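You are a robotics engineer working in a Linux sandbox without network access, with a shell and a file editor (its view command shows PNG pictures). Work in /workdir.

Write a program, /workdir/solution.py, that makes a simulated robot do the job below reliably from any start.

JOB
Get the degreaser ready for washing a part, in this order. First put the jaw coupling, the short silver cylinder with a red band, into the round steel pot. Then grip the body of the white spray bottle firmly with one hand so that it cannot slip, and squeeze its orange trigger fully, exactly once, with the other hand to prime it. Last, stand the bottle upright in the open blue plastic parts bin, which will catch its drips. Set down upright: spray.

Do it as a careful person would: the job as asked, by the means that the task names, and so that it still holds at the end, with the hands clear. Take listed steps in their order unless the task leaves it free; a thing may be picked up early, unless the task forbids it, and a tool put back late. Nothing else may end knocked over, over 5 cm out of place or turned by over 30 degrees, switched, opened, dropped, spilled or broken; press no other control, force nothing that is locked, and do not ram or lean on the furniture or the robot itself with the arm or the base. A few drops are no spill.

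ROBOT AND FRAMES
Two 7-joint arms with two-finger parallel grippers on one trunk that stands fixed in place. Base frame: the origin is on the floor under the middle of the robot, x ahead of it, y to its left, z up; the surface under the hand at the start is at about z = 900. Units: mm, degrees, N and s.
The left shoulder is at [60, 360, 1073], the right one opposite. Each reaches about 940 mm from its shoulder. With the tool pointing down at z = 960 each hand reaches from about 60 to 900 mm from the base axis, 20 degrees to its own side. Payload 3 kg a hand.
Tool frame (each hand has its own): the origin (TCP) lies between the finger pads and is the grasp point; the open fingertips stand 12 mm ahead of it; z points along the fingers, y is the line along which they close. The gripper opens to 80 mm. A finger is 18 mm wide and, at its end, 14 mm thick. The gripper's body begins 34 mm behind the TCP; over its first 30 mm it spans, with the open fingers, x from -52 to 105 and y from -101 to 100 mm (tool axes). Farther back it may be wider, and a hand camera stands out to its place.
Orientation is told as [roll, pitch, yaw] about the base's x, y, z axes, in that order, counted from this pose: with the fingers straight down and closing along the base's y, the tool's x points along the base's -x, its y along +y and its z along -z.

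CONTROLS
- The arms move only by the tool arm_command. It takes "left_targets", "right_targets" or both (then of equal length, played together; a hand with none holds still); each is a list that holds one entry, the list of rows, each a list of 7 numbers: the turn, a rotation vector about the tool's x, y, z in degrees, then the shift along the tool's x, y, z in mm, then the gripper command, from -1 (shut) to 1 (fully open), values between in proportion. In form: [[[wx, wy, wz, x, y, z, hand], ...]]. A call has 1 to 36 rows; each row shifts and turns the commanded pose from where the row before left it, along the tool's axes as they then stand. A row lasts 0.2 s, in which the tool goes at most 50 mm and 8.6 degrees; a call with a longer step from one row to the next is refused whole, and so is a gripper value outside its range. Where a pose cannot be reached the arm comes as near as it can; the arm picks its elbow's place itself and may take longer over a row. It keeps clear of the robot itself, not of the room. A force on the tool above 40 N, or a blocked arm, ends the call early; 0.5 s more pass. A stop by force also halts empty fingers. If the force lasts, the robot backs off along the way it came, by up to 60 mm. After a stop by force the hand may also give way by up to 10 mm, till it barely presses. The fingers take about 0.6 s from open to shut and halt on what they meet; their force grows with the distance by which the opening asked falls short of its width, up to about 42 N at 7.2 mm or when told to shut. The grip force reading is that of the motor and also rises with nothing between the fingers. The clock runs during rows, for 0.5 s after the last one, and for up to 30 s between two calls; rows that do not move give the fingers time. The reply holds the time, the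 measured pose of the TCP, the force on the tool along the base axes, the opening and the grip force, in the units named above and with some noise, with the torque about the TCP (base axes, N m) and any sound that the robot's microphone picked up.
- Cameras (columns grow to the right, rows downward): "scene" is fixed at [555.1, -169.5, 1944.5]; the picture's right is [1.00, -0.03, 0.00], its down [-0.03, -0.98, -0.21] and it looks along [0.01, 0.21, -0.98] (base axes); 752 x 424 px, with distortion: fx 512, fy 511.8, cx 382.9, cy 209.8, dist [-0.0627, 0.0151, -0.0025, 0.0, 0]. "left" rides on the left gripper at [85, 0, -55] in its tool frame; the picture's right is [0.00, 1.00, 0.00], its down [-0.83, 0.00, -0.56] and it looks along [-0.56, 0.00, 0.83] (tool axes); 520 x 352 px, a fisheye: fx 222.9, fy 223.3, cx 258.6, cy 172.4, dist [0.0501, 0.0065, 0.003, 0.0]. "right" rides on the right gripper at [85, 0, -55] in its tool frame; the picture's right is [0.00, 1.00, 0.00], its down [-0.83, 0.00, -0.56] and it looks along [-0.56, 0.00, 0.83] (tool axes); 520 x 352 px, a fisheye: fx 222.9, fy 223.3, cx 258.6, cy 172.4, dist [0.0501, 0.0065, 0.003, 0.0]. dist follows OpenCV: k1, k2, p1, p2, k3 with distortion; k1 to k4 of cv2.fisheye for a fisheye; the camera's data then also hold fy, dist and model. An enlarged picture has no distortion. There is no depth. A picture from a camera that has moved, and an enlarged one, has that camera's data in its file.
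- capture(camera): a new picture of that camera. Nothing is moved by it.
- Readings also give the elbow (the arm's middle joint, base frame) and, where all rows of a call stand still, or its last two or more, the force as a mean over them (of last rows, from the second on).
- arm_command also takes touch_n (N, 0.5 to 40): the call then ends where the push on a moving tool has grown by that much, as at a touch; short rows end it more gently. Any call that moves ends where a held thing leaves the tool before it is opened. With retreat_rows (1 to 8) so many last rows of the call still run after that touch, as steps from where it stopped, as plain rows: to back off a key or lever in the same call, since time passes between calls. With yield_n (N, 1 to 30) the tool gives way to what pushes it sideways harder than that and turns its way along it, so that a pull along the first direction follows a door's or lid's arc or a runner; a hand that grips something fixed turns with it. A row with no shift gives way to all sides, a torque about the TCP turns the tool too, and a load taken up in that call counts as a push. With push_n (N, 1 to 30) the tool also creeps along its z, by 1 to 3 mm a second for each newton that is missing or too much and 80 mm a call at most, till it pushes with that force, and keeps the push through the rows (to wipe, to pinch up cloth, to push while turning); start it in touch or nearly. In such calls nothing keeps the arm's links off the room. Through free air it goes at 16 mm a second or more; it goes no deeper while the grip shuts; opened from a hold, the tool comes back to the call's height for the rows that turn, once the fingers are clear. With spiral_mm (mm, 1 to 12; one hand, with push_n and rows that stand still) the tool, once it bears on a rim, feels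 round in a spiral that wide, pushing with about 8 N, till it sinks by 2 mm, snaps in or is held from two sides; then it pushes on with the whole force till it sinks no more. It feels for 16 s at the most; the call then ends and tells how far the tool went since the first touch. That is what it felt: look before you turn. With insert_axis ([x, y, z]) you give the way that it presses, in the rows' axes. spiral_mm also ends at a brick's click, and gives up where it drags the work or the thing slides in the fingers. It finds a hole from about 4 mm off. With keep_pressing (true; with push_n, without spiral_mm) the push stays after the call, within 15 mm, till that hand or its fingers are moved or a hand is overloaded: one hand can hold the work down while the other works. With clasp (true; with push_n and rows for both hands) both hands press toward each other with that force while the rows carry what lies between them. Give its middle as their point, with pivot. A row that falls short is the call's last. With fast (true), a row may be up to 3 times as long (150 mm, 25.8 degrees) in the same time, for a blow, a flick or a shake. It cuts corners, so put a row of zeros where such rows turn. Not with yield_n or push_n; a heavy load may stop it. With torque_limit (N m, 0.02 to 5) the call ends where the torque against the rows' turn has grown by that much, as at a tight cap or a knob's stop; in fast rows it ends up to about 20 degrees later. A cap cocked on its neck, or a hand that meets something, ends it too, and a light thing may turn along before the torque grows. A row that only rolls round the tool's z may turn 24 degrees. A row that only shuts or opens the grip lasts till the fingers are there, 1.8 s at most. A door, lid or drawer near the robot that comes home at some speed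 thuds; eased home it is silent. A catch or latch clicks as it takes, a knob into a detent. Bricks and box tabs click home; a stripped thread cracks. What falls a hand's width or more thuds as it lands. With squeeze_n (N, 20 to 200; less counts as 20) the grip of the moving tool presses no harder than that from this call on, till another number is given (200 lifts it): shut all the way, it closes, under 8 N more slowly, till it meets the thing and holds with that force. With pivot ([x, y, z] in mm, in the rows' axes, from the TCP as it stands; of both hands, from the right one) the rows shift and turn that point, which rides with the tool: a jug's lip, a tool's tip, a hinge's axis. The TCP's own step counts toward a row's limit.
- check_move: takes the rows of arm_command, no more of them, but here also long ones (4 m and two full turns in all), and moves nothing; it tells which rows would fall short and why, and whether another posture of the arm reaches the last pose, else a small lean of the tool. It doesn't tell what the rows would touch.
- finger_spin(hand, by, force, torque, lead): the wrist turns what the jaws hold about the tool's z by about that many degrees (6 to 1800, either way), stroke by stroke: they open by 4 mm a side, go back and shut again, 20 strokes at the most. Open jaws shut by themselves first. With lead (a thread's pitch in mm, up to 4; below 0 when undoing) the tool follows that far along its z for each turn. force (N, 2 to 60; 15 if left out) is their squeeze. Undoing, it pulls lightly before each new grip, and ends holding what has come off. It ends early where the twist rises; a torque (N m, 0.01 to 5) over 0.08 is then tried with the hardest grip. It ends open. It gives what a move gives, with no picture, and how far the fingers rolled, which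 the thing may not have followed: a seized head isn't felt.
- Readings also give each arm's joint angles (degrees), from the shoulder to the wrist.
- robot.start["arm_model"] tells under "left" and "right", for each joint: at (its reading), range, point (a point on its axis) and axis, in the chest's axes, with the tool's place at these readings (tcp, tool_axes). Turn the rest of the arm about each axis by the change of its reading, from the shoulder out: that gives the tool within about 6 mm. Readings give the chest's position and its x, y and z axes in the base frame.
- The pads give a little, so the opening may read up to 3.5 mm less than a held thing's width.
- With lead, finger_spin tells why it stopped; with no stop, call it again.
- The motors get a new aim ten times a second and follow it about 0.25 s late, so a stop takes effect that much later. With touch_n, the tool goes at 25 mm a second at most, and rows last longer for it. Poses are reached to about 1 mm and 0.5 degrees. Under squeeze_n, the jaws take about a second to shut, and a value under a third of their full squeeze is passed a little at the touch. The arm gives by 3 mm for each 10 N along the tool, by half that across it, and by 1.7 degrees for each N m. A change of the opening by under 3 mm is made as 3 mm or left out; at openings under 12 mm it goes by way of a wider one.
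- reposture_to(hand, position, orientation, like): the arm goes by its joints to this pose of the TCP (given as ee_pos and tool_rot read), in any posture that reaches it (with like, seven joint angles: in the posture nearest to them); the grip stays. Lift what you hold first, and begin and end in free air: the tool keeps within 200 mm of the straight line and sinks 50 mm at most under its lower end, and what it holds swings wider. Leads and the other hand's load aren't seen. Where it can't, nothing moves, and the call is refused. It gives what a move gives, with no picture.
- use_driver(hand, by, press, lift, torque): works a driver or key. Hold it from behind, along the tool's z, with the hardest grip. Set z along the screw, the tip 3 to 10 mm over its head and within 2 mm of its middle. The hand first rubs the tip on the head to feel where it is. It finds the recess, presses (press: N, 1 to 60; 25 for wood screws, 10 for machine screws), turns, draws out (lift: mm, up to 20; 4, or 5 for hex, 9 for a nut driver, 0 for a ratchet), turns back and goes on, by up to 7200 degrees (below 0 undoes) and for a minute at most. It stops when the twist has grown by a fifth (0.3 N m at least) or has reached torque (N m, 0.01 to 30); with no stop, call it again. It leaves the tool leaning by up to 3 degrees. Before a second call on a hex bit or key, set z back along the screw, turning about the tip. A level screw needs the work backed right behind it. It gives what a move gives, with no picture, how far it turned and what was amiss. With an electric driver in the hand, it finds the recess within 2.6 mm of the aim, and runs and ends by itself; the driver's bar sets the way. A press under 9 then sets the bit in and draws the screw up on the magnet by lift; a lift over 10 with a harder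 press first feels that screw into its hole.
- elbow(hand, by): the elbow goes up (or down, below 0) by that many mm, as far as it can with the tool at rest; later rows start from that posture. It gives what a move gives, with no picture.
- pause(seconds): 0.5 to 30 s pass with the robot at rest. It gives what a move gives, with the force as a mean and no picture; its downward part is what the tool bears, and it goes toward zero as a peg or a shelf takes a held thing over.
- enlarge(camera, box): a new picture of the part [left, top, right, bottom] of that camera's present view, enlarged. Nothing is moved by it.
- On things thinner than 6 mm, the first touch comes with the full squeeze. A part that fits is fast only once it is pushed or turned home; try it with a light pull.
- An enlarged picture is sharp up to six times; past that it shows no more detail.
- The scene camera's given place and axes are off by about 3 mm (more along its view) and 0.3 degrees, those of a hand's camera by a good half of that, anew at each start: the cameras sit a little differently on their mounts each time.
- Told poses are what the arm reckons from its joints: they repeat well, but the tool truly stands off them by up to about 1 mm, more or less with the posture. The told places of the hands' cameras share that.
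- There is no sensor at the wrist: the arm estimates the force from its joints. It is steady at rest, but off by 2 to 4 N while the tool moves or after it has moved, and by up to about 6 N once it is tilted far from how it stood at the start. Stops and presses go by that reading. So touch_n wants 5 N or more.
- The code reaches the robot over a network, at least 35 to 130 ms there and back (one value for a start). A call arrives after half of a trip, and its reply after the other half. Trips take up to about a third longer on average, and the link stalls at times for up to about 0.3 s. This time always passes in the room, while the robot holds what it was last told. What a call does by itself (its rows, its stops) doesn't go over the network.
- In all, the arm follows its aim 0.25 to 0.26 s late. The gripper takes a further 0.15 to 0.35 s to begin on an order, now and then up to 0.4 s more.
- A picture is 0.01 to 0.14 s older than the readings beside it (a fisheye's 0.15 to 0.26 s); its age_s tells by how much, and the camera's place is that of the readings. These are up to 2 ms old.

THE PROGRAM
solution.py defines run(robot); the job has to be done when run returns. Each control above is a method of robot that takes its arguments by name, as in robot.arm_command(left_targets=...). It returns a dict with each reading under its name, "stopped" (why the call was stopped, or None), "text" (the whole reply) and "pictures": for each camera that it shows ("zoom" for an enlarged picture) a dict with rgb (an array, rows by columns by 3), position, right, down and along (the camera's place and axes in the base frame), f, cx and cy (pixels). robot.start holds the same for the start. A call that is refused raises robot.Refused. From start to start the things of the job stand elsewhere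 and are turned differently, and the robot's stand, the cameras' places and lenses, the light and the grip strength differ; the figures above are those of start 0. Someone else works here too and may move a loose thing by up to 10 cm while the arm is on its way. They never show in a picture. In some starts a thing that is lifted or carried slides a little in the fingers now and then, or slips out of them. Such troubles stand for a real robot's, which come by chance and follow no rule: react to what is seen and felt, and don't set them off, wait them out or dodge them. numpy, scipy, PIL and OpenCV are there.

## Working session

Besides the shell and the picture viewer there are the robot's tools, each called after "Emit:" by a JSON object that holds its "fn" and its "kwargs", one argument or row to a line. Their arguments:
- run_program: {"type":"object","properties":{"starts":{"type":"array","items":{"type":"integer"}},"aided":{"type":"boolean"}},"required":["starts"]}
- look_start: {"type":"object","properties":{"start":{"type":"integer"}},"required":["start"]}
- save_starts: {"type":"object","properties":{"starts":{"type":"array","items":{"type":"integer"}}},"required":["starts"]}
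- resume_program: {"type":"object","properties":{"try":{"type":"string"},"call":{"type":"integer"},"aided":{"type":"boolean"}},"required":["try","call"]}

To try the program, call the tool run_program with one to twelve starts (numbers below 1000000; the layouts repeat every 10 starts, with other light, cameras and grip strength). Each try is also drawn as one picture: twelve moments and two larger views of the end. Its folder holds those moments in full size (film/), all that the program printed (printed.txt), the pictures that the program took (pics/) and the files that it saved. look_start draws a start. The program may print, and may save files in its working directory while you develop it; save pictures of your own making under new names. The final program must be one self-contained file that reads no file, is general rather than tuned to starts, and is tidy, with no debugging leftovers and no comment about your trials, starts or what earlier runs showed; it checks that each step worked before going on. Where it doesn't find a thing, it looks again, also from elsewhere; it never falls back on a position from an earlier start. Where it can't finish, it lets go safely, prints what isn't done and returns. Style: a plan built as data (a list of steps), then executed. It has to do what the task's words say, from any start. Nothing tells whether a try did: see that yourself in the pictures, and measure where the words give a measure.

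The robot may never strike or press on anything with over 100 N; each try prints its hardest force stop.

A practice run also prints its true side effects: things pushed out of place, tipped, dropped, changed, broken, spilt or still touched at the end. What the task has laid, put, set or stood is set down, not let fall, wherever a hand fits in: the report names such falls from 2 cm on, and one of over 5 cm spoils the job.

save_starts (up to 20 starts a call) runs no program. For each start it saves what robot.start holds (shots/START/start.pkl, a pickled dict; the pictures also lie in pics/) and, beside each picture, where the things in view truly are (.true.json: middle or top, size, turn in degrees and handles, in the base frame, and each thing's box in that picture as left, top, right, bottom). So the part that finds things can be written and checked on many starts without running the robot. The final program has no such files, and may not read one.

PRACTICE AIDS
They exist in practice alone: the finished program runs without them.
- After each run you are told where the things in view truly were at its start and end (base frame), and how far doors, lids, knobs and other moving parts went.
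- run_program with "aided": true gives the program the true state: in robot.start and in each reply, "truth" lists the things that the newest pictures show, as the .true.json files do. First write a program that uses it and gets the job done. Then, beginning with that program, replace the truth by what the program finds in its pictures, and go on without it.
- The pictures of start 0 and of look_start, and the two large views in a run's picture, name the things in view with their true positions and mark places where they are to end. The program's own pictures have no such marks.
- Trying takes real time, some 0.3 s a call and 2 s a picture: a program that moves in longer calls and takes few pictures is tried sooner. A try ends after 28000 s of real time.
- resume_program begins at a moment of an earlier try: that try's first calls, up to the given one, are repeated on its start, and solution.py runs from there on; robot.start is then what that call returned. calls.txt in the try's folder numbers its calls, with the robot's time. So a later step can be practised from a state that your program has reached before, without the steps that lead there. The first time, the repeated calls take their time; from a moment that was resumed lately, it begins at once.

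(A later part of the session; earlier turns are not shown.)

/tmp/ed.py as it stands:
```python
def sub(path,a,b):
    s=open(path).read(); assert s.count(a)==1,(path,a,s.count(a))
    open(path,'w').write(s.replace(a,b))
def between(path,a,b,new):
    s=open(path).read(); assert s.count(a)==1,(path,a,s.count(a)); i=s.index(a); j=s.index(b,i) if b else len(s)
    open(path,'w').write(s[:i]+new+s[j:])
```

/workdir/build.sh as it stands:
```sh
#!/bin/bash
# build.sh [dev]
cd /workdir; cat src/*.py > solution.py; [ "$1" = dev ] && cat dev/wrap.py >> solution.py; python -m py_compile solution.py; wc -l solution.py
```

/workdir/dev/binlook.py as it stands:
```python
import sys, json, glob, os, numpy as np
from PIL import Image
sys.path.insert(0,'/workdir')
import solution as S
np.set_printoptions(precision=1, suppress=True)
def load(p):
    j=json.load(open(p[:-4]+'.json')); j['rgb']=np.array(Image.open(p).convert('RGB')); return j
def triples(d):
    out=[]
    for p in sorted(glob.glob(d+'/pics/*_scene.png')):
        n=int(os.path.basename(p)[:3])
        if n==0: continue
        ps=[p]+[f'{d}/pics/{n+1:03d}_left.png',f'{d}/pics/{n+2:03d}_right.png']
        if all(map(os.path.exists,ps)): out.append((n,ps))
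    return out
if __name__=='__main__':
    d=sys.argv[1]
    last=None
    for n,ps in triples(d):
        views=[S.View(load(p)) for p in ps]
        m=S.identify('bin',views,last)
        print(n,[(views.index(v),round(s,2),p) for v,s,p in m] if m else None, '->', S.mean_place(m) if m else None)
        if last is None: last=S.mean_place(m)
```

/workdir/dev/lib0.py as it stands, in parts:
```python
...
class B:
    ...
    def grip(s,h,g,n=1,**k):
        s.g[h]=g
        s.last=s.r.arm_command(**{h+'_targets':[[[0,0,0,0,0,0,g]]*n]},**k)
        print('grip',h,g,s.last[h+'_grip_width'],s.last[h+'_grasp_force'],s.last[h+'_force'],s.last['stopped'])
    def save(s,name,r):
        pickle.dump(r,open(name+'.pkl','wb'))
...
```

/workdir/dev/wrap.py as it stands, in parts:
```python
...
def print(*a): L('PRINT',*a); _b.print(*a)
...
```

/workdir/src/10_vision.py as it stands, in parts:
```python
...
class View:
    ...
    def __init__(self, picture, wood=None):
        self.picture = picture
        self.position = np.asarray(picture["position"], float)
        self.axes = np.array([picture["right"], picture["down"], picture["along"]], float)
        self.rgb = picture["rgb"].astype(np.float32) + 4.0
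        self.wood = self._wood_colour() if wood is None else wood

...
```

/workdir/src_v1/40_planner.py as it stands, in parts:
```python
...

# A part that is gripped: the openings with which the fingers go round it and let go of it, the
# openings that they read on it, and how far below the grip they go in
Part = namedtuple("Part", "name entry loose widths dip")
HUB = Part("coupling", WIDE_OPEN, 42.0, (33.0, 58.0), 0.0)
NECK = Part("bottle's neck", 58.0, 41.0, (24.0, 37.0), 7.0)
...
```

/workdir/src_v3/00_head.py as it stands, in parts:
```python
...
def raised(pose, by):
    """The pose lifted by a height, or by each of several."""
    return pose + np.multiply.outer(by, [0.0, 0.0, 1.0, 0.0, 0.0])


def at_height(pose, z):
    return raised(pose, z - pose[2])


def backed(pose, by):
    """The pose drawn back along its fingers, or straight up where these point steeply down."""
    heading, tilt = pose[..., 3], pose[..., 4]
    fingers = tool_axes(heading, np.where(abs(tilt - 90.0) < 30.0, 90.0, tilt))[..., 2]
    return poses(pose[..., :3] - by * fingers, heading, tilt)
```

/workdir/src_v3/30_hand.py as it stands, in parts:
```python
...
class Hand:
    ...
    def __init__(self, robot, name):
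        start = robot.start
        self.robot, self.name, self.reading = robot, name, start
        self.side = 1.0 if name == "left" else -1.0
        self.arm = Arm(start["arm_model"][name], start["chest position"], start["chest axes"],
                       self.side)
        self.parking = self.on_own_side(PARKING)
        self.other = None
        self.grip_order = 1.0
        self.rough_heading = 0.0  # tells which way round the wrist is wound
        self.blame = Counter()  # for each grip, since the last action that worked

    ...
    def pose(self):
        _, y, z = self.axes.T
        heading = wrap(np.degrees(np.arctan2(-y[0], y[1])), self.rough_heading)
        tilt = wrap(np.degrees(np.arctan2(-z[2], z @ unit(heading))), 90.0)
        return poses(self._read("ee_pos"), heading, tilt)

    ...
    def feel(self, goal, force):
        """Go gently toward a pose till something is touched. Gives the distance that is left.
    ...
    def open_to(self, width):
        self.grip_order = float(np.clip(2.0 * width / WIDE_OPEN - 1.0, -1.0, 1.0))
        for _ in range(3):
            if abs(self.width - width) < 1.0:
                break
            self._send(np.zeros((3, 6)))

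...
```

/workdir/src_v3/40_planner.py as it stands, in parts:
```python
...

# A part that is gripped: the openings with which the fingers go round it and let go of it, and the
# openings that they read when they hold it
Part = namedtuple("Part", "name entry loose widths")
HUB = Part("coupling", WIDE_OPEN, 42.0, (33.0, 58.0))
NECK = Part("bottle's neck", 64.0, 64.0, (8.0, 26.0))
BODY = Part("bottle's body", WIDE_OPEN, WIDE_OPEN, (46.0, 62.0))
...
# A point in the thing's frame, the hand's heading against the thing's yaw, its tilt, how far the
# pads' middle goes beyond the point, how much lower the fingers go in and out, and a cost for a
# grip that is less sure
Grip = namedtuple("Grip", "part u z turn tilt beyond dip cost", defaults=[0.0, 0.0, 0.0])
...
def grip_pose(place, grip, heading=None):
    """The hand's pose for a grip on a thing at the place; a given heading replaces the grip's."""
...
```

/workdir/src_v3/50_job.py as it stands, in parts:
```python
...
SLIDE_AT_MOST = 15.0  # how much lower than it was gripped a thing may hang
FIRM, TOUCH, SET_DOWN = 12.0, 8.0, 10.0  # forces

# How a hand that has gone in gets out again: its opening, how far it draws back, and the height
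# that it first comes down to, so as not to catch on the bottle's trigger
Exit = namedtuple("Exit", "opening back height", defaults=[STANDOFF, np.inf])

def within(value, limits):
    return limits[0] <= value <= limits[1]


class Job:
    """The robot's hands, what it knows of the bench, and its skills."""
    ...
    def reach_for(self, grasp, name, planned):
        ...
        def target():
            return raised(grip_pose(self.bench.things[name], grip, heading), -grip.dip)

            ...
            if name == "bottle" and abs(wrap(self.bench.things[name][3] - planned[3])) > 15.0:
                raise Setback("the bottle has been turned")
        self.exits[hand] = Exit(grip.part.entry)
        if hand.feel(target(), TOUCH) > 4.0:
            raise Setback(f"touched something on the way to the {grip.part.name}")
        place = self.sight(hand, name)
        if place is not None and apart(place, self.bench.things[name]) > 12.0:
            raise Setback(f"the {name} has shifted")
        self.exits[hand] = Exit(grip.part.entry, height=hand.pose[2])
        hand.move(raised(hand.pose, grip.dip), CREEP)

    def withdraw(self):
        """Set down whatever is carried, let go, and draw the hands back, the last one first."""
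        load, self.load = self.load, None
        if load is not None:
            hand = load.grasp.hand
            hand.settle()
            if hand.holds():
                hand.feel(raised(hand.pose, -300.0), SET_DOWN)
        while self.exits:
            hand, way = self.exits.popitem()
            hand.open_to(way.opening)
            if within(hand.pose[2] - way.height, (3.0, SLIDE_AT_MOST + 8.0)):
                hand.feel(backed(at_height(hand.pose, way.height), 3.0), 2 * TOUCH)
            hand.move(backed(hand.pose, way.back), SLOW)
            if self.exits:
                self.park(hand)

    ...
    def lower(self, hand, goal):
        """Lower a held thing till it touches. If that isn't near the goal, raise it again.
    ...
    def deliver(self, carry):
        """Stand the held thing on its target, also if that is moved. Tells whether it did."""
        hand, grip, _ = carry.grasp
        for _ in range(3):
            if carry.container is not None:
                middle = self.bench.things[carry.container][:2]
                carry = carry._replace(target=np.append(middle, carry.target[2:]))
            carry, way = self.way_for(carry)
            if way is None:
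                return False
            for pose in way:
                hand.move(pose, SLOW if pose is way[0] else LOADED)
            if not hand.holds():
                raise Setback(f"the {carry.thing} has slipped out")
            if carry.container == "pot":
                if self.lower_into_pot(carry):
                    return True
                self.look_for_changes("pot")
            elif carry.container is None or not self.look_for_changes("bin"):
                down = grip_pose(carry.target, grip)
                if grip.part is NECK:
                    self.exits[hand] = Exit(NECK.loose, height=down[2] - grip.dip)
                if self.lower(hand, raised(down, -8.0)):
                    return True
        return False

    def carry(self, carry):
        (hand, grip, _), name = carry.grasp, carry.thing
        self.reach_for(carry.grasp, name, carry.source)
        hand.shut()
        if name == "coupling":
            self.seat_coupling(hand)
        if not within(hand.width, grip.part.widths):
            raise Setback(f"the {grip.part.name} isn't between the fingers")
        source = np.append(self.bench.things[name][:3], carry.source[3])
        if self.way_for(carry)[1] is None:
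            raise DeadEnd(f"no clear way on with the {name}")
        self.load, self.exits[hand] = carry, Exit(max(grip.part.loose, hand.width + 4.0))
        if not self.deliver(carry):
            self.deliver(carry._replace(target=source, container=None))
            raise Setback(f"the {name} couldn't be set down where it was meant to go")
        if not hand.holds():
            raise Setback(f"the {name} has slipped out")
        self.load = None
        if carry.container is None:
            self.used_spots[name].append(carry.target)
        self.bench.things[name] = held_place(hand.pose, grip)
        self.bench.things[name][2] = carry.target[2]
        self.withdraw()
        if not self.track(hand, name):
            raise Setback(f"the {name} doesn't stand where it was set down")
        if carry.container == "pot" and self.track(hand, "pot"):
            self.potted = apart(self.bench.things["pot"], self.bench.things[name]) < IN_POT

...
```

View /workdir/runs/039_start126/film.png

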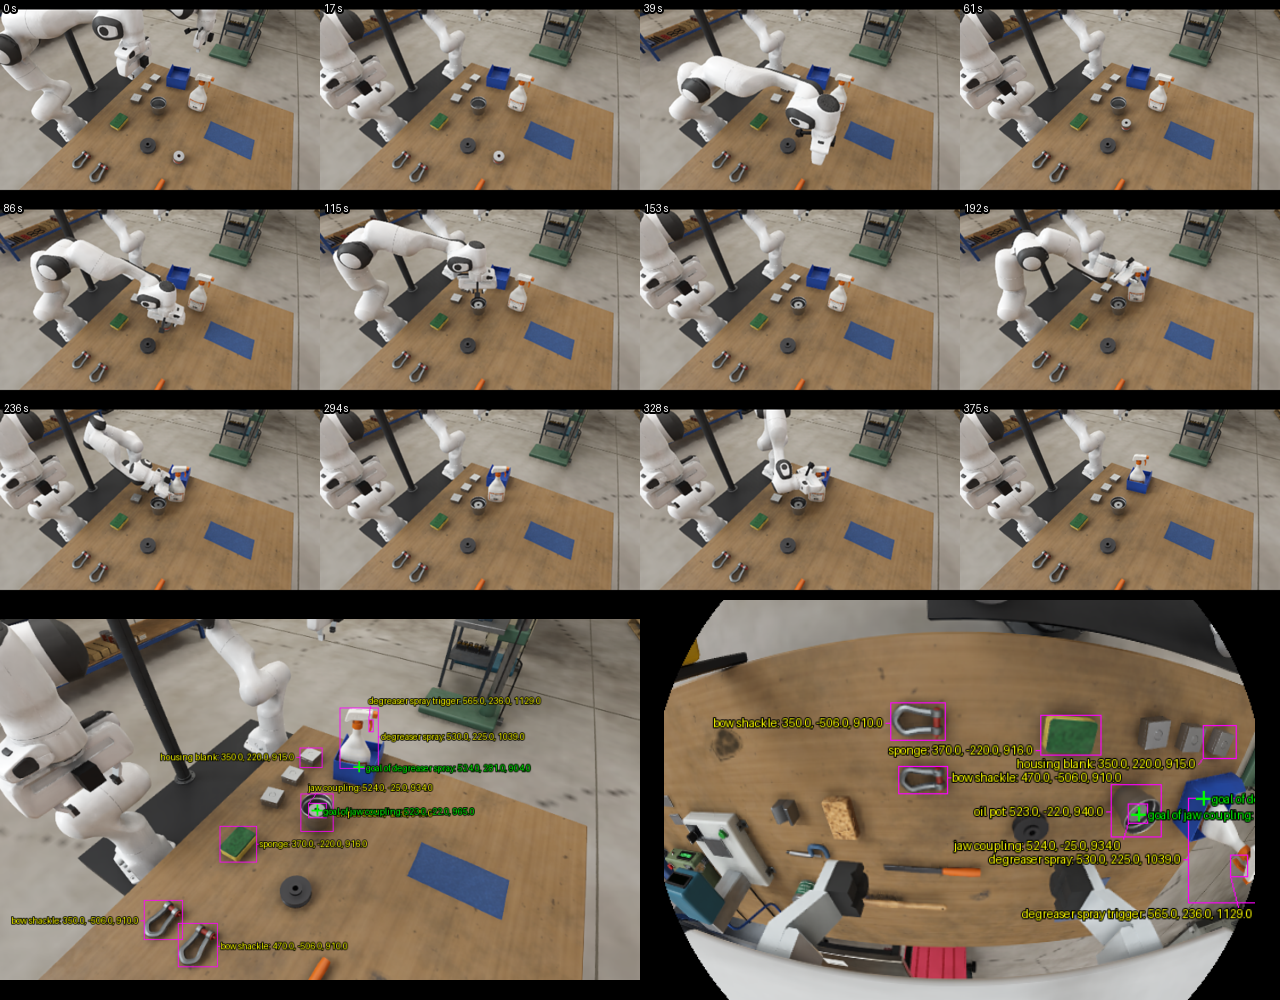

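```bash
cd /workdir && python dev/binlook.py runs/039_start126 | sed 's/np.float32//g; s/array//g'; awk 'NR>160{printf "%s:%s:%s ", $1,$2,substr($4,1,3)}' runs/039_start126/calls.txt | fold -w 200; echo; ls runs/039_start126/pics | grep png | tail -22 | tr '\n' ' '
```

```text
9 [(0, (0.96), ([494.5, 321. , 900. , 105.8])), (1, (0.98), ([503.5, 307.5, 900. , 102. ])), (2, (0.96), ([500.5, 315.8, 900. ,  99.8]))] -> [501.7 311.  900.  102. ]
36 [(0, (0.8), ([496.7, 321.8, 900. , 106.5])), (1, (0.98), ([502.7, 308.3, 900. , 102.8])), (2, (0.96), ([500.5, 313.5, 900. , 102. ]))] -> [501.3 311.5 900.  102.7]
44 [(0, (0.96), ([494.2, 322. , 900. , 105.2])), (1, (0.98), ([503.2, 307.8, 900. , 102.2])), (2, (0.96), ([500.2, 316.8, 900. , 100. ]))] -> [501.5 311.5 900.  102.1]
91 [(0, (0.96), ([494.5, 321.5, 900. , 105.2])), (1, (0.98), ([503.5, 307.3, 900. , 102.2])), (2, (0.96), ([499.7, 316.3, 900. , 100. ]))] -> [501.5 311.  900.  102.1]
137 [(0, (0.65), ([491. , 329.5, 900. , 105.2])), (1, (0.98), ([503. , 307. , 900. , 102.2])), (2, (0.96), ([499.2, 316.8, 900. , 100. ]))] -> [501.4 310.7 900.  101.9]
198 [(0, (0.65), ([491. , 328.8, 900. , 105.2])), (1, (0.98), ([503.7, 306.3, 900. , 102.2])), (2, (0.96), ([499.2, 315.3, 900. , 100.8]))] -> [501.9 309.8 900.  102.1]
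228 [(0, (0.92), ([494.7, 321. , 900. , 105.8])), (2, (0.96), ([500.7, 315.8, 900. , 100.5]))] -> [498.7 317.5 900.  102.3]
244 [(0, (0.79), ([517. , 291. , 900. , 103.8])), (1, (0.89), ([524.5, 276.8, 900. , 100.8])), (2, (0.87), ([521.5, 284.3, 900. ,  98.5]))] -> [522.9 280.2 900.  100.5]
161:278.6:arm 162:281.8:arm 163:283.4:arm 164:286.6:arm 165:288.1:arm 166:291.7:arm 167:292.5:arm 168:293.6:pau 169:293.6:cap 170:293.7:cap 171:293.8:cap 172:299.2:enl 173:299.5:enl 174:299.8:enl 175:
302.6:arm 176:310.0:arm 177:312.5:arm 178:313.6:pau 179:313.7:cap 180:315.2:arm 181:316.3:pau 182:316.4:cap 183:317.9:arm 184:319.0:pau 185:319.1:cap 186:320.4:arm 187:321.5:pau 188:321.6:cap 189:324.
0:arm 190:325.1:pau 191:325.2:cap 192:328.1:arm 193:331.8:arm 194:332.6:arm 195:337.2:arm 196:338.2:pau 197:338.3:cap 198:338.4:cap 199:338.5:cap 200:347.1:arm 201:349.3:arm 202:350.6:arm 203:352.3:ar
m 204:355.5:arm 205:356.6:pau 206:356.6:cap 207:360.0:arm 208:364.4:arm 209:366.3:arm 210:367.4:rep 211:368.5:pau 212:368.5:cap 213:368.6:cap 214:368.7:cap 215:374.7:enl 216:375.1:enl 217:375.4:enl 
179_right.png 198_scene.png 199_left.png 200_right.png 201_zoom.png 202_zoom.png 203_zoom.png 209_left.png 212_left.png 215_left.png 218_left.png 221_left.png 228_scene.png 229_left.png 230_right.png 238_left.png 244_scene.png 245_left.png 246_right.png 247_zoom.png 248_zoom.png 249_zoom.png 
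```

```bash
cd /workdir && python - <<'E'
from PIL import Image
import json
d='/workdir/runs/039_start126/pics/'
o=Image.new('RGB',(1272,776))
o.paste(Image.open(d+'228_scene.png'),(0,0)); o.paste(Image.open(d+'238_left.png'),(752,0)); o.paste(Image.open(d+'221_left.png'),(752,424)); o.paste(Image.open(d+'245_left.png'),(0,424))
o.save('/tmp/a.png')
for n in ('221_left','229_left','238_left'):
    j=json.load(open(d+n+'.json')); print(n,j['position'],j['along'],j['right'])
E
cat > solution.py <<'E'
def run(robot):
    r = robot.start
    print(r["stopped"], r["time_s"], [(k, r[k]) for k in r if k.startswith("left") and k.endswith(("ee_pos", "_rot", "_force", "width", "angles"))])
E
```

```text
221_left [551.5, 91.3, 1183.3] [0.5243, 0.6362, -0.5659] [0.7719, -0.6358, 0.0003]
229_left [513.4, 274.5, 1301.7] [-0.2098, 0.8029, -0.558] [0.9679, 0.2511, -0.0026]
238_left [541.9, 169.1, 1188.9] [-0.2124, 0.7962, -0.5667] [0.9669, 0.2549, -0.0042]
```

View /tmp/a.png

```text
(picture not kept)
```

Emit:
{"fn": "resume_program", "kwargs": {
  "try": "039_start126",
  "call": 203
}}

```text
start 126: the program ran to its end; ended at 352 s after 0 calls; force stops 0; side effects: degreaser trigger is still touched; picture: runs/040_start126/film.png
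truly, at the start (base frame, mm): jaw coupling middle [773.0, -247.0, 928.0], turned -154.0 degrees; oil pot middle [523.0, -22.0, 940.0], turned 19.0 degrees; degreaser spray middle [721.0, 122.0, 1035.0], turned -177.0 degrees; degreaser spray trigger middle [758.0, 124.0, 1125.0], turned to -0.0 degrees (shut 0.0, open 20.0); blue parts bin top [502.0, 312.0, 904.0], turned -168.0 degrees; blue parts bin middle [502.0, 312.0, 945.0], turned -168.0 degrees; sponge middle [370.0, -220.0, 916.0]; housing blank middle [350.0, -20.0, 915.0], turned -79.0 degrees; belt pulley middle [600.0, -261.0, 915.0], turned -93.0 degrees; housing blank middle [350.0, 100.0, 915.0], turned -86.0 degrees; housing blank middle [350.0, 220.0, 915.0], turned -93.0 degrees
truly, at the end (base frame, mm): jaw coupling middle [524.0, -25.0, 934.0], turned -150.0 degrees; oil pot middle [523.0, -22.0, 940.0], turned 19.0 degrees; degreaser spray middle [515.0, 320.0, 1041.0], turned -110.0 degrees; degreaser spray trigger middle [538.0, 355.0, 1129.0], turned to -0.0 degrees (shut 0.0, open 20.0); blue parts bin top [502.0, 312.0, 904.0], turned -168.0 degrees; blue parts bin middle [502.0, 312.0, 945.0], turned -168.0 degrees; housing blank middle [350.0, 220.0, 915.0], turned -93.0 degrees; housing blank middle [350.0, 100.0, 915.0], turned -86.0 degrees; bow shackle middle [350.0, -506.0, 910.0], turned -93.0 degrees; bow shackle middle [470.0, -506.0, 910.0], turned -86.0 degrees; housing blank middle [350.0, -20.0, 915.0], turned -79.0 degrees; sponge middle [370.0, -220.0, 916.0]
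truly, parts that move: degreaser spray trigger turns from 0 (shut) to 20 (open) degrees: -0 at the start, -0 to 20 on the way, -0 at the end
None 352.3 [('left_ee_pos', [497.9, 327.5, 1102.8]), ('left_tool_rot', [-25.3, 89.8, -100.5]), ('left_force', [-3.0, -1.3, -0.3]), ('left_grip_width', 64.0), ('left_grasp_force', 0.0), ('left_joint angles', [21.0, 14.2, 9.1, 116.5, -58.3, 123.3, -38.8])]
```

Emit:
{"fn": "resume_program", "kwargs": {
  "try": "039_start126",
  "call": 204
}}

```text
start 126: the program ran to its end; ended at 356 s after 0 calls; force stops 0; side effects: degreaser is still touched; picture: runs/041_start126/film.png
truly, at the start (base frame, mm): jaw coupling middle [773.0, -247.0, 928.0], turned -154.0 degrees; oil pot middle [523.0, -22.0, 940.0], turned 19.0 degrees; degreaser spray middle [721.0, 122.0, 1035.0], turned -177.0 degrees; degreaser spray trigger middle [758.0, 124.0, 1125.0], turned to -0.0 degrees (shut 0.0, open 20.0); blue parts bin top [502.0, 312.0, 904.0], turned -168.0 degrees; blue parts bin middle [502.0, 312.0, 945.0], turned -168.0 degrees; sponge middle [370.0, -220.0, 916.0]; housing blank middle [350.0, -20.0, 915.0], turned -79.0 degrees; belt pulley middle [600.0, -261.0, 915.0], turned -93.0 degrees; housing blank middle [350.0, 100.0, 915.0], turned -86.0 degrees; housing blank middle [350.0, 220.0, 915.0], turned -93.0 degrees
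truly, at the end (base frame, mm): jaw coupling middle [524.0, -25.0, 934.0], turned -150.0 degrees; oil pot middle [523.0, -22.0, 940.0], turned 19.0 degrees; degreaser spray middle [537.0, 256.0, 1040.0], turned -143.0 degrees; degreaser spray trigger middle [572.0, 270.0, 1130.0], turned to -0.0 degrees (shut 0.0, open 20.0); blue parts bin middle [503.0, 312.0, 945.0], turned -168.0 degrees; housing blank middle [350.0, 220.0, 915.0], turned -93.0 degrees; housing blank middle [350.0, 100.0, 915.0], turned -86.0 degrees; housing blank middle [350.0, -20.0, 915.0], turned -79.0 degrees; bow shackle middle [350.0, -506.0, 910.0], turned -93.0 degrees; bow shackle middle [470.0, -506.0, 910.0], turned -86.0 degrees; sponge middle [370.0, -220.0, 916.0]
truly, parts that move: degreaser spray trigger turns from 0 (shut) to 20 (open) degrees: -0 at the start, -0 to -0 on the way, -0 at the end
None 355.5 [('left_ee_pos', [526.4, 221.7, 1103.1]), ('left_tool_rot', [-44.4, 89.6, -119.5]), ('left_force', [-2.2, 0.0, -1.9]), ('left_grip_width', 64.4), ('left_grasp_force', 0.0), ('left_joint angles', [27.9, 27.7, 11.4, 96.4, -56.3, 133.8, -40.1])]
```

```bash
cd /workdir && cp solution.py /tmp/stub.py && ./build.sh && cmp solution.py solution_final_v2.py && echo restored
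```

```text
1525 solution.py
restored
```

```bash
cd /workdir && cat > solution.py <<'E'
import numpy as np
def run(robot):
    def show(tag, r):
        t = {x["name"]: x for x in r.get("truth", [])}
        b, g = t.get("degreaser spray", {}), t.get("degreaser spray trigger", {})
        print(tag, r.get("stopped"), r["left_ee_pos"], r["left_force"], r["left_wrist_torque"], r["left_grip_width"], "| bottle", b.get("centre"), b.get("yaw"), b.get("tilt"), "trigger", g.get("centre"), g.get("now"))
    show("start", robot.start)
    show("pause", robot.pause(seconds=0.5))
    show("cap", robot.capture(camera="left"))
    for w in (22, 30, 40, 52, 64):
        robot.arm_command(left_targets=[[[0, 0, 0, 0, 0, 0, w / 40 - 1]] * 3])
        show(w, robot.capture(camera="left"))
E
```

```text
(no output)
```

Emit:
{"fn": "resume_program", "kwargs": {
  "try": "039_start126",
  "call": 201,
  "aided": true
}}

```text
start 126: the program crashed; ended at 351 s after 2 calls; force stops 0; side effects: degreaser is still touched; picture: runs/042_start126/film.png
truly, at the start (base frame, mm): jaw coupling middle [773.0, -247.0, 928.0], turned -154.0 degrees; oil pot middle [523.0, -22.0, 940.0], turned 19.0 degrees; degreaser spray middle [721.0, 122.0, 1035.0], turned -177.0 degrees; degreaser spray trigger middle [758.0, 124.0, 1125.0], turned to -0.0 degrees (shut 0.0, open 20.0); blue parts bin top [502.0, 312.0, 904.0], turned -168.0 degrees; blue parts bin middle [502.0, 312.0, 945.0], turned -168.0 degrees; sponge middle [370.0, -220.0, 916.0]; housing blank middle [350.0, -20.0, 915.0], turned -79.0 degrees; belt pulley middle [600.0, -261.0, 915.0], turned -93.0 degrees; housing blank middle [350.0, 100.0, 915.0], turned -86.0 degrees; housing blank middle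 [350.0, 220.0, 915.0], turned -93.0 degrees
truly, at the end (base frame, mm): jaw coupling middle [524.0, -25.0, 934.0], turned -150.0 degrees; oil pot middle [523.0, -22.0, 940.0], turned 19.0 degrees; degreaser spray middle [502.0, 314.0, 1039.0], turned -104.0 degrees; degreaser spray trigger middle [513.0, 349.0, 1130.0], turned to -0.0 degrees (shut 0.0, open 20.0); blue parts bin middle [502.0, 312.0, 945.0], turned -168.0 degrees; housing blank middle [350.0, 220.0, 915.0], turned -93.0 degrees; housing blank middle [350.0, 100.0, 915.0], turned -86.0 degrees; bow shackle middle [350.0, -506.0, 910.0], turned -93.0 degrees; bow shackle middle [470.0, -506.0, 910.0], turned -86.0 degrees; housing blank middle [350.0, -20.0, 915.0], turned -79.0 degrees; sponge middle [370.0, -220.0, 916.0]
truly, parts that move: degreaser spray trigger turns from 0 (shut) to 20 (open) degrees: -0 at the start, -0 to 20 on the way, -0 at the end
start stopped in row 9 (left hand): the force on the tool changed by as much as was asked; the commanded pose now lies on the row's line, as far along as the tool got [497.7, 328.4, 1102.9] [-2.8, -0.2, 1.1] [-0.03, 0.37, -0.23] 15.8 | bottle [502.0, 314.0, 1039.0] -104.0 1 trigger [513.0, 349.0, 1130.0] -0.0
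pause None [497.6, 328.4, 1102.9] [-2.8, -0.1, 1.7] [0.0, 0.37, -0.23] 15.8 | bottle [502.0, 314.0, 1039.0] -104.0 1 trigger [513.0, 349.0, 1130.0] -0.0
Traceback (most recent call last):
  File "solution.py", line 9, in run
    show("cap", robot.capture(camera="left"))
    ~~~~^^^^^^^^^^^^^^^^^^^^^^^^^^^^^^^^^^^^^
  File "solution.py", line 6, in show
    print(tag, r.get("stopped"), r["left_ee_pos"], r["left_force"], r["left_wrist_torque"], r["left_grip_width"], "| bottle", b.get("centre"), b.get("yaw"), b.get("tilt"), "trigger", g.get("centre"), g.get("now"))
                                 ~^^^^^^^^^^^^^^^
KeyError: 'left_ee_pos'
```

```bash
cd /workdir && ./build.sh && cmp solution.py solution_final_v2.py && echo restored; python - <<'E'
from PIL import Image
import glob
fs=sorted(glob.glob('/workdir/runs/042_start126/pics/*_left.png'))[-6:]
print(fs)
o=Image.new('RGB',(1260,568))
for i,f in enumerate(fs): o.paste(Image.open(f).resize((420,284)),(420*(i%3),284*(i//3)))
o.save('/tmp/a.png')
E
```

```text
1525 solution.py
restored
['/workdir/runs/042_start126/pics/237_left.png']
```

View /tmp/a.png

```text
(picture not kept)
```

```bash
cd /workdir && cmp solution.py solution_final_v2.py && echo "final in place"; cat > solution.py <<'E'
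import numpy as np
def run(robot):
    def show(tag):
        r = robot.pause(seconds=0.5)
        c = robot.capture(camera="left")
        t = {x["name"]: x for x in c.get("truth", [])}
        b, g = t.get("degreaser spray", {}), t.get("degreaser spray trigger", {})
        print(tag, r["left_ee_pos"], r["left_force"], r["left_wrist_torque"], r["left_grip_width"], "| bottle", b.get("centre"), b.get("yaw"), b.get("tilt"), "trigger", g.get("centre"), g.get("now"))
    show("start")
    for w in (22, 30, 40, 52, 64):
        robot.arm_command(left_targets=[[[0, 0, 0, 0, 0, 0, w / 40 - 1]] * 3])
        show(w)
E
```

```text
final in place
```

Emit:
{"fn": "resume_program", "kwargs": {
  "try": "039_start126",
  "call": 201,
  "aided": true
}}

```text
start 126: the program ran to its end; ended at 364 s after 17 calls; force stops 0; side effects: degreaser trigger is still touched; picture: runs/043_start126/film.png
truly, at the start (base frame, mm): jaw coupling middle [773.0, -247.0, 928.0], turned -154.0 degrees; oil pot middle [523.0, -22.0, 940.0], turned 19.0 degrees; degreaser spray middle [721.0, 122.0, 1035.0], turned -177.0 degrees; degreaser spray trigger middle [758.0, 124.0, 1125.0], turned to -0.0 degrees (shut 0.0, open 20.0); blue parts bin top [502.0, 312.0, 904.0], turned -168.0 degrees; blue parts bin middle [502.0, 312.0, 945.0], turned -168.0 degrees; sponge middle [370.0, -220.0, 916.0]; housing blank middle [350.0, -20.0, 915.0], turned -79.0 degrees; belt pulley middle [600.0, -261.0, 915.0], turned -93.0 degrees; housing blank middle [350.0, 100.0, 915.0], turned -86.0 degrees; housing blank middle [350.0, 220.0, 915.0], turned -93.0 degrees
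truly, at the end (base frame, mm): jaw coupling middle [524.0, -25.0, 934.0], turned -150.0 degrees; oil pot middle [523.0, -22.0, 940.0], turned 19.0 degrees; degreaser spray middle [514.0, 320.0, 1041.0], turned -111.0 degrees; degreaser spray trigger middle [536.0, 356.0, 1129.0], turned to -0.0 degrees (shut 0.0, open 20.0); blue parts bin middle [502.0, 312.0, 945.0], turned -168.0 degrees; housing blank middle [350.0, 220.0, 915.0], turned -93.0 degrees; housing blank middle [350.0, 100.0, 915.0], turned -86.0 degrees; bow shackle middle [350.0, -506.0, 910.0], turned -93.0 degrees; bow shackle middle [470.0, -506.0, 910.0], turned -86.0 degrees; housing blank middle [350.0, -20.0, 915.0], turned -79.0 degrees; sponge middle [370.0, -220.0, 916.0]
truly, parts that move: degreaser spray trigger turns from 0 (shut) to 20 (open) degrees: -0 at the start, -0 to -0 on the way, -0 at the end
start [497.6, 328.4, 1102.9] [-2.8, -0.1, 1.7] [0.0, 0.37, -0.23] 15.8 | bottle [502.0, 314.0, 1039.0] -104.0 1 trigger [513.0, 349.0, 1130.0] -0.0
22 [498.0, 327.6, 1102.9] [-2.7, -0.2, 0.9] [-0.05, 0.5, -0.16] 21.8 | bottle [502.0, 316.0, 1039.0] -109.0 1 trigger [515.0, 350.0, 1130.0] -0.0
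30 [498.0, 327.4, 1102.9] [-3.2, -2.0, 1.2] [-0.08, 0.35, -0.21] 29.7 | bottle [504.0, 317.0, 1040.0] -109.0 2 trigger [519.0, 351.0, 1130.0] -0.0
40 [497.8, 327.3, 1102.9] [-3.4, -1.9, 1.7] [-0.09, 0.38, -0.22] 39.6 | bottle [507.0, 318.0, 1040.0] -110.0 3 trigger [524.0, 352.0, 1129.0] -0.0
52 [497.7, 327.1, 1102.9] [-3.1, -1.9, 1.4] [-0.08, 0.36, -0.22] 51.5 | bottle [510.0, 319.0, 1041.0] -111.0 5 trigger [530.0, 354.0, 1129.0] -0.0
64 [497.6, 326.9, 1102.7] [-3.0, -2.2, 1.7] [-0.17, 0.38, -0.3] 64.4 | bottle [514.0, 320.0, 1041.0] -111.0 6 trigger [536.0, 356.0, 1129.0] -0.0
```

```bash
cd /workdir && ./build.sh && cmp solution.py solution_final_v2.py && echo restored; python - <<'E'
from PIL import Image
import glob
d=sorted(glob.glob('/workdir/runs/*_start126'))[-1]
fs=sorted(glob.glob(d+'/pics/*_left.png'))[-6:]
print(fs)
o=Image.new('RGB',(1260,568))
for i,f in enumerate(fs): o.paste(Image.open(f).resize((420,284)),(420*(i%3),284*(i//3)))
o.save('/tmp/a.png')
E
```

```text
1525 solution.py
restored
['/workdir/runs/043_start126/pics/238_left.png', '/workdir/runs/043_start126/pics/241_left.png', '/workdir/runs/043_start126/pics/244_left.png', '/workdir/runs/043_start126/pics/247_left.png', '/workdir/runs/043_start126/pics/250_left.png', '/workdir/runs/043_start126/pics/253_left.png']
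```

View /tmp/a.png

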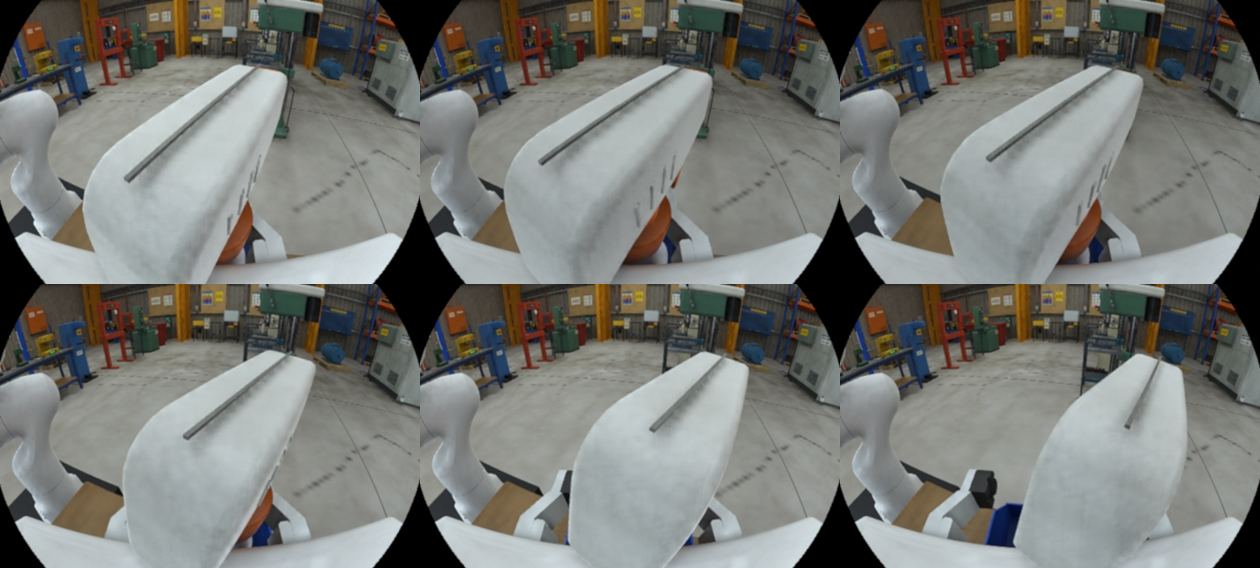

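```bash
cd /workdir && cat > solution.py <<'E'
import numpy as np
def run(robot):
    def show(tag):
        r = robot.pause(seconds=0.5)
        c = robot.capture(camera="left")
        t = {x["name"]: x for x in c.get("truth", [])}
        b, g = t.get("degreaser spray", {}), t.get("degreaser spray trigger", {})
        print(tag, r["left_ee_pos"], r["left_force"], r["left_grip_width"], "| bottle", b.get("centre"), b.get("yaw"), b.get("tilt"), "trigger", g.get("centre"), g.get("now"))
    def go(w, x=0.0, z=0.0, n=3):
        r = robot.arm_command(left_targets=[[[0, 0, 0, x / n, 0, z / n, w / 40 - 1]] * n])
        show((w, x, z, r["stopped"]))
    go(22)
    go(22, x=-4)
    go(22, x=-3)
    go(22, x=-3)
    go(64)
    go(64, z=-110, n=12)
E
```

```text
(no output)
```

Emit:
{"fn": "resume_program", "kwargs": {
  "try": "039_start126",
  "call": 201,
  "aided": true
}}

```text
start 126: the program ran to its end; ended at 366 s after 18 calls; force stops 0; side effects: none; picture: runs/044_start126/film.png
truly, at the start (base frame, mm): jaw coupling middle [773.0, -247.0, 928.0], turned -154.0 degrees; oil pot middle [523.0, -22.0, 940.0], turned 19.0 degrees; degreaser spray middle [721.0, 122.0, 1035.0], turned -177.0 degrees; degreaser spray trigger middle [758.0, 124.0, 1125.0], turned to -0.0 degrees (shut 0.0, open 20.0); blue parts bin top [502.0, 312.0, 904.0], turned -168.0 degrees; blue parts bin middle [502.0, 312.0, 945.0], turned -168.0 degrees; sponge middle [370.0, -220.0, 916.0]; housing blank middle [350.0, -20.0, 915.0], turned -79.0 degrees; belt pulley middle [600.0, -261.0, 915.0], turned -93.0 degrees; housing blank middle [350.0, 100.0, 915.0], turned -86.0 degrees; housing blank middle [350.0, 220.0, 915.0], turned -93.0 degrees
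truly, at the end (base frame, mm): jaw coupling middle [524.0, -25.0, 934.0], turned -150.0 degrees; oil pot middle [523.0, -22.0, 940.0], turned 19.0 degrees; degreaser spray middle [500.0, 317.0, 1039.0], turned -110.0 degrees; degreaser spray trigger middle [513.0, 351.0, 1129.0], turned to -0.0 degrees (shut 0.0, open 20.0); blue parts bin middle [502.0, 312.0, 945.0], turned -168.0 degrees; housing blank middle [350.0, 220.0, 915.0], turned -93.0 degrees; housing blank middle [350.0, 100.0, 915.0], turned -86.0 degrees; housing blank middle [350.0, -20.0, 915.0], turned -79.0 degrees; bow shackle middle [350.0, -506.0, 910.0], turned -93.0 degrees; bow shackle middle [470.0, -506.0, 910.0], turned -86.0 degrees; sponge middle [370.0, -220.0, 916.0]
truly, parts that move: degreaser spray trigger turns from 0 (shut) to 20 (open) degrees: -0 at the start, -0 to -0 on the way, -0 at the end
(22, 0.0, 0.0, None) [497.9, 327.7, 1102.8] [-2.5, -0.1, 1.1] 21.8 | bottle [502.0, 316.0, 1039.0] -109.0 1 trigger [515.0, 350.0, 1130.0] -0.0
(22, -4, 0.0, None) [497.7, 328.1, 1099.7] [-3.3, -0.7, 3.7] 22.1 | bottle [502.0, 316.0, 1039.0] -109.0 1 trigger [515.0, 350.0, 1130.0] -0.0
(22, -3, 0.0, None) [497.8, 327.6, 1097.8] [-2.9, -0.7, 9.0] 22.1 | bottle [502.0, 316.0, 1039.0] -109.0 1 trigger [515.0, 349.0, 1130.0] -0.0
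(22, -3, 0.0, None) [497.9, 327.6, 1096.2] [-3.0, -0.8, 12.9] 22.4 | bottle [502.0, 316.0, 1039.0] -110.0 1 trigger [516.0, 349.0, 1130.0] -0.0
(64, 0.0, 0.0, None) [498.0, 327.6, 1096.0] [-2.6, -1.4, 1.6] 64.4 | bottle [500.0, 317.0, 1039.0] -110.0 0 trigger [513.0, 351.0, 1129.0] -0.0
(64, 0.0, -110, None) [526.1, 220.7, 1093.1] [-1.2, 0.5, 1.4] 64.4 | bottle [500.0, 317.0, 1039.0] -110.0 0 trigger [513.0, 351.0, 1129.0] -0.0
```

```bash
cd /workdir && ./build.sh && cmp solution.py solution_final_v2.py && echo restored; cat dev/setdown.py | head -40
```

```text
1525 solution.py
restored
import sys,re,glob,collections,numpy as np
D=collections.defaultdict(list)
for f in sorted(sum((glob.glob(f'runs/{p}*/log.txt') for p in sys.argv[1:]),[])):
    cur=None
    for l in open(f):
        t=l[12:].strip()
        if t.startswith('CARRY bottle'): w=t.split(); cur=(int(w[5])-180,np.array(eval(re.findall(r'\[.*?\]',t)[1])))
        elif 'Setback' in t: cur=None
        elif t.startswith('survey bottle') and cur:
            a,e=map(lambda s:np.array(eval(s)),re.findall(r'\[.*?\]',t)[:2]); d=a-e-cur[1]; y=np.radians(cur[1][3]+cur[0])
            D[cur[0]].append([d[0]*np.cos(y)+d[1]*np.sin(y),-d[0]*np.sin(y)+d[1]*np.cos(y),(d[3]+180)%360-180]); cur=None
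for k in sorted(D):
    e=np.array(D[k]); print(k,len(e),'median',np.median(e,0).round(1),'min',e.min(0).round(1),'max',e.max(0).round(1))
```

```bash
cd /workdir && cp -r src src_v4 && python - <<'E'
import sys; sys.path.insert(0,'/tmp')
from ed import *
p='/workdir/src/40_planner.py'
sub(p,'''# A part that is gripped: the openings with which the fingers go round it and let go of it, and the
# openings that they read when they hold it
Part = namedtuple("Part", "name entry loose widths")''','''# A part that is gripped: the openings with which the fingers go round it and let go of it, the
# openings that they read when they hold it, and the height above the thing's foot that they come
# down to before they open wide, so as not to catch on the bottle's trigger
Part = namedtuple("Part", "name entry loose widths exit_z", defaults=[np.inf])''')
sub(p,'''NECK = Part("bottle's neck", 64.0, 64.0, (8.0, 26.0))''','''NECK = Part("bottle's neck", 64.0, 64.0, (8.0, 26.0), exit_z=185.0)''')
sub(p,'''how much lower the fingers go in and out, and a cost for a
# grip that is less sure''','''how much lower the fingers go in, and a cost for a grip that
# is less sure''')
p='/workdir/src/50_job.py'
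sub(p,'''FIRM, TOUCH, SET_DOWN = 12.0, 8.0, 10.0  # forces

# How a hand that has gone in gets out again: its opening, how far it draws back, and the height
# that it first comes down to, so as not to catch on the bottle's trigger
''','''EASED = 31.0  # an opening that just frees the bottle's neck
FIRM, TOUCH, SET_DOWN = 12.0, 8.0, 10.0  # forces

# How a hand that has gone in gets out again: its opening, how far it draws back, and the height
# that it first comes down to
''')
sub(p,'''        self.exits[hand] = Exit(grip.part.entry, height=hand.pose[2])
''','''        foot = self.bench.things[name][2]
        self.exits[hand] = Exit(grip.part.entry, height=foot + grip.part.exit_z)
''')
sub(p,'''            hand.open_to(way.opening)
            if within(hand.pose[2] - way.height, (3.0, SLIDE_AT_MOST + 8.0)):
                hand.feel(backed(at_height(hand.pose, way.height), 3.0), 2 * TOUCH)
''','''            if within(hand.pose[2] - way.height, (2.0, SLIDE_AT_MOST + 12.0)):
                hand.open_to(max(hand.width, EASED))
                hand.feel(backed(at_height(hand.pose, way.height), 5.0), 2 * TOUCH)
            hand.open_to(way.opening)
''')
sub(p,'''                down = grip_pose(carry.target, grip)
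                if grip.part is NECK:
                    self.exits[hand] = Exit(NECK.loose, height=down[2] - grip.dip)
                if self.lower(hand, raised(down, -8.0)):
''','''                height = carry.target[2] + grip.part.exit_z
                self.exits[hand] = self.exits[hand]._replace(height=height)
                if self.lower(hand, raised(grip_pose(carry.target, grip), -8.0)):
''')
sub(p,'''        self.load, self.exits[hand] = carry, Exit(max(grip.part.loose, hand.width + 4.0))
''','''        self.load = carry
        self.exits[hand] = self.exits[hand]._replace(opening=max(grip.part.loose, hand.width + 4.0))
''')
E
./build.sh; awk 'length>100' solution.py; cp solution.py solution_final_v3.py
cat > dev/release_stub.py <<'E'

import pickle as _p
def run(robot):
    s = _p.load(open('/workdir/shots/6/start.pkl','rb')) if 'arm_model' not in robot.start else None
    if s: robot.start['arm_model'] = s['arm_model']
    job = Job(robot); hand = job.hands[0]; hand.grip_order = -1.0; hand.rough_heading = HEADING
    send = hand._send
    def logged(rows, **o):
        r = send(rows, **o)
        t = {x["name"]: x for x in robot.capture(camera="scene").get("truth", []) + robot.capture(camera="left").get("truth", [])}
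        b, g = t.get("degreaser spray", {}), t.get("degreaser spray trigger", {})
        print(r and r[:60], hand.pose.round(1).tolist(), hand.reading["left_force"], hand.width, "| bottle", b.get("centre"), b.get("yaw"), b.get("tilt"), "trigger", g.get("centre"), g.get("now"))
        return r
    hand._send = logged
    job.exits[hand] = Exit(NECK.loose, height=904 + NECK.exit_z)
    job.withdraw()
E
python - <<'E'
import pickle
m=pickle.load(open('/workdir/shots/6/start.pkl','rb'))['arm_model']
s=open('/workdir/dev/release_stub.py').read().replace("_p.load(open('/workdir/shots/6/start.pkl','rb'))",repr({'arm_model':m}))
open('/workdir/solution.py','a').write('\nHEADING=0.0\n'+s)
E
```

```text
1529 solution.py
```

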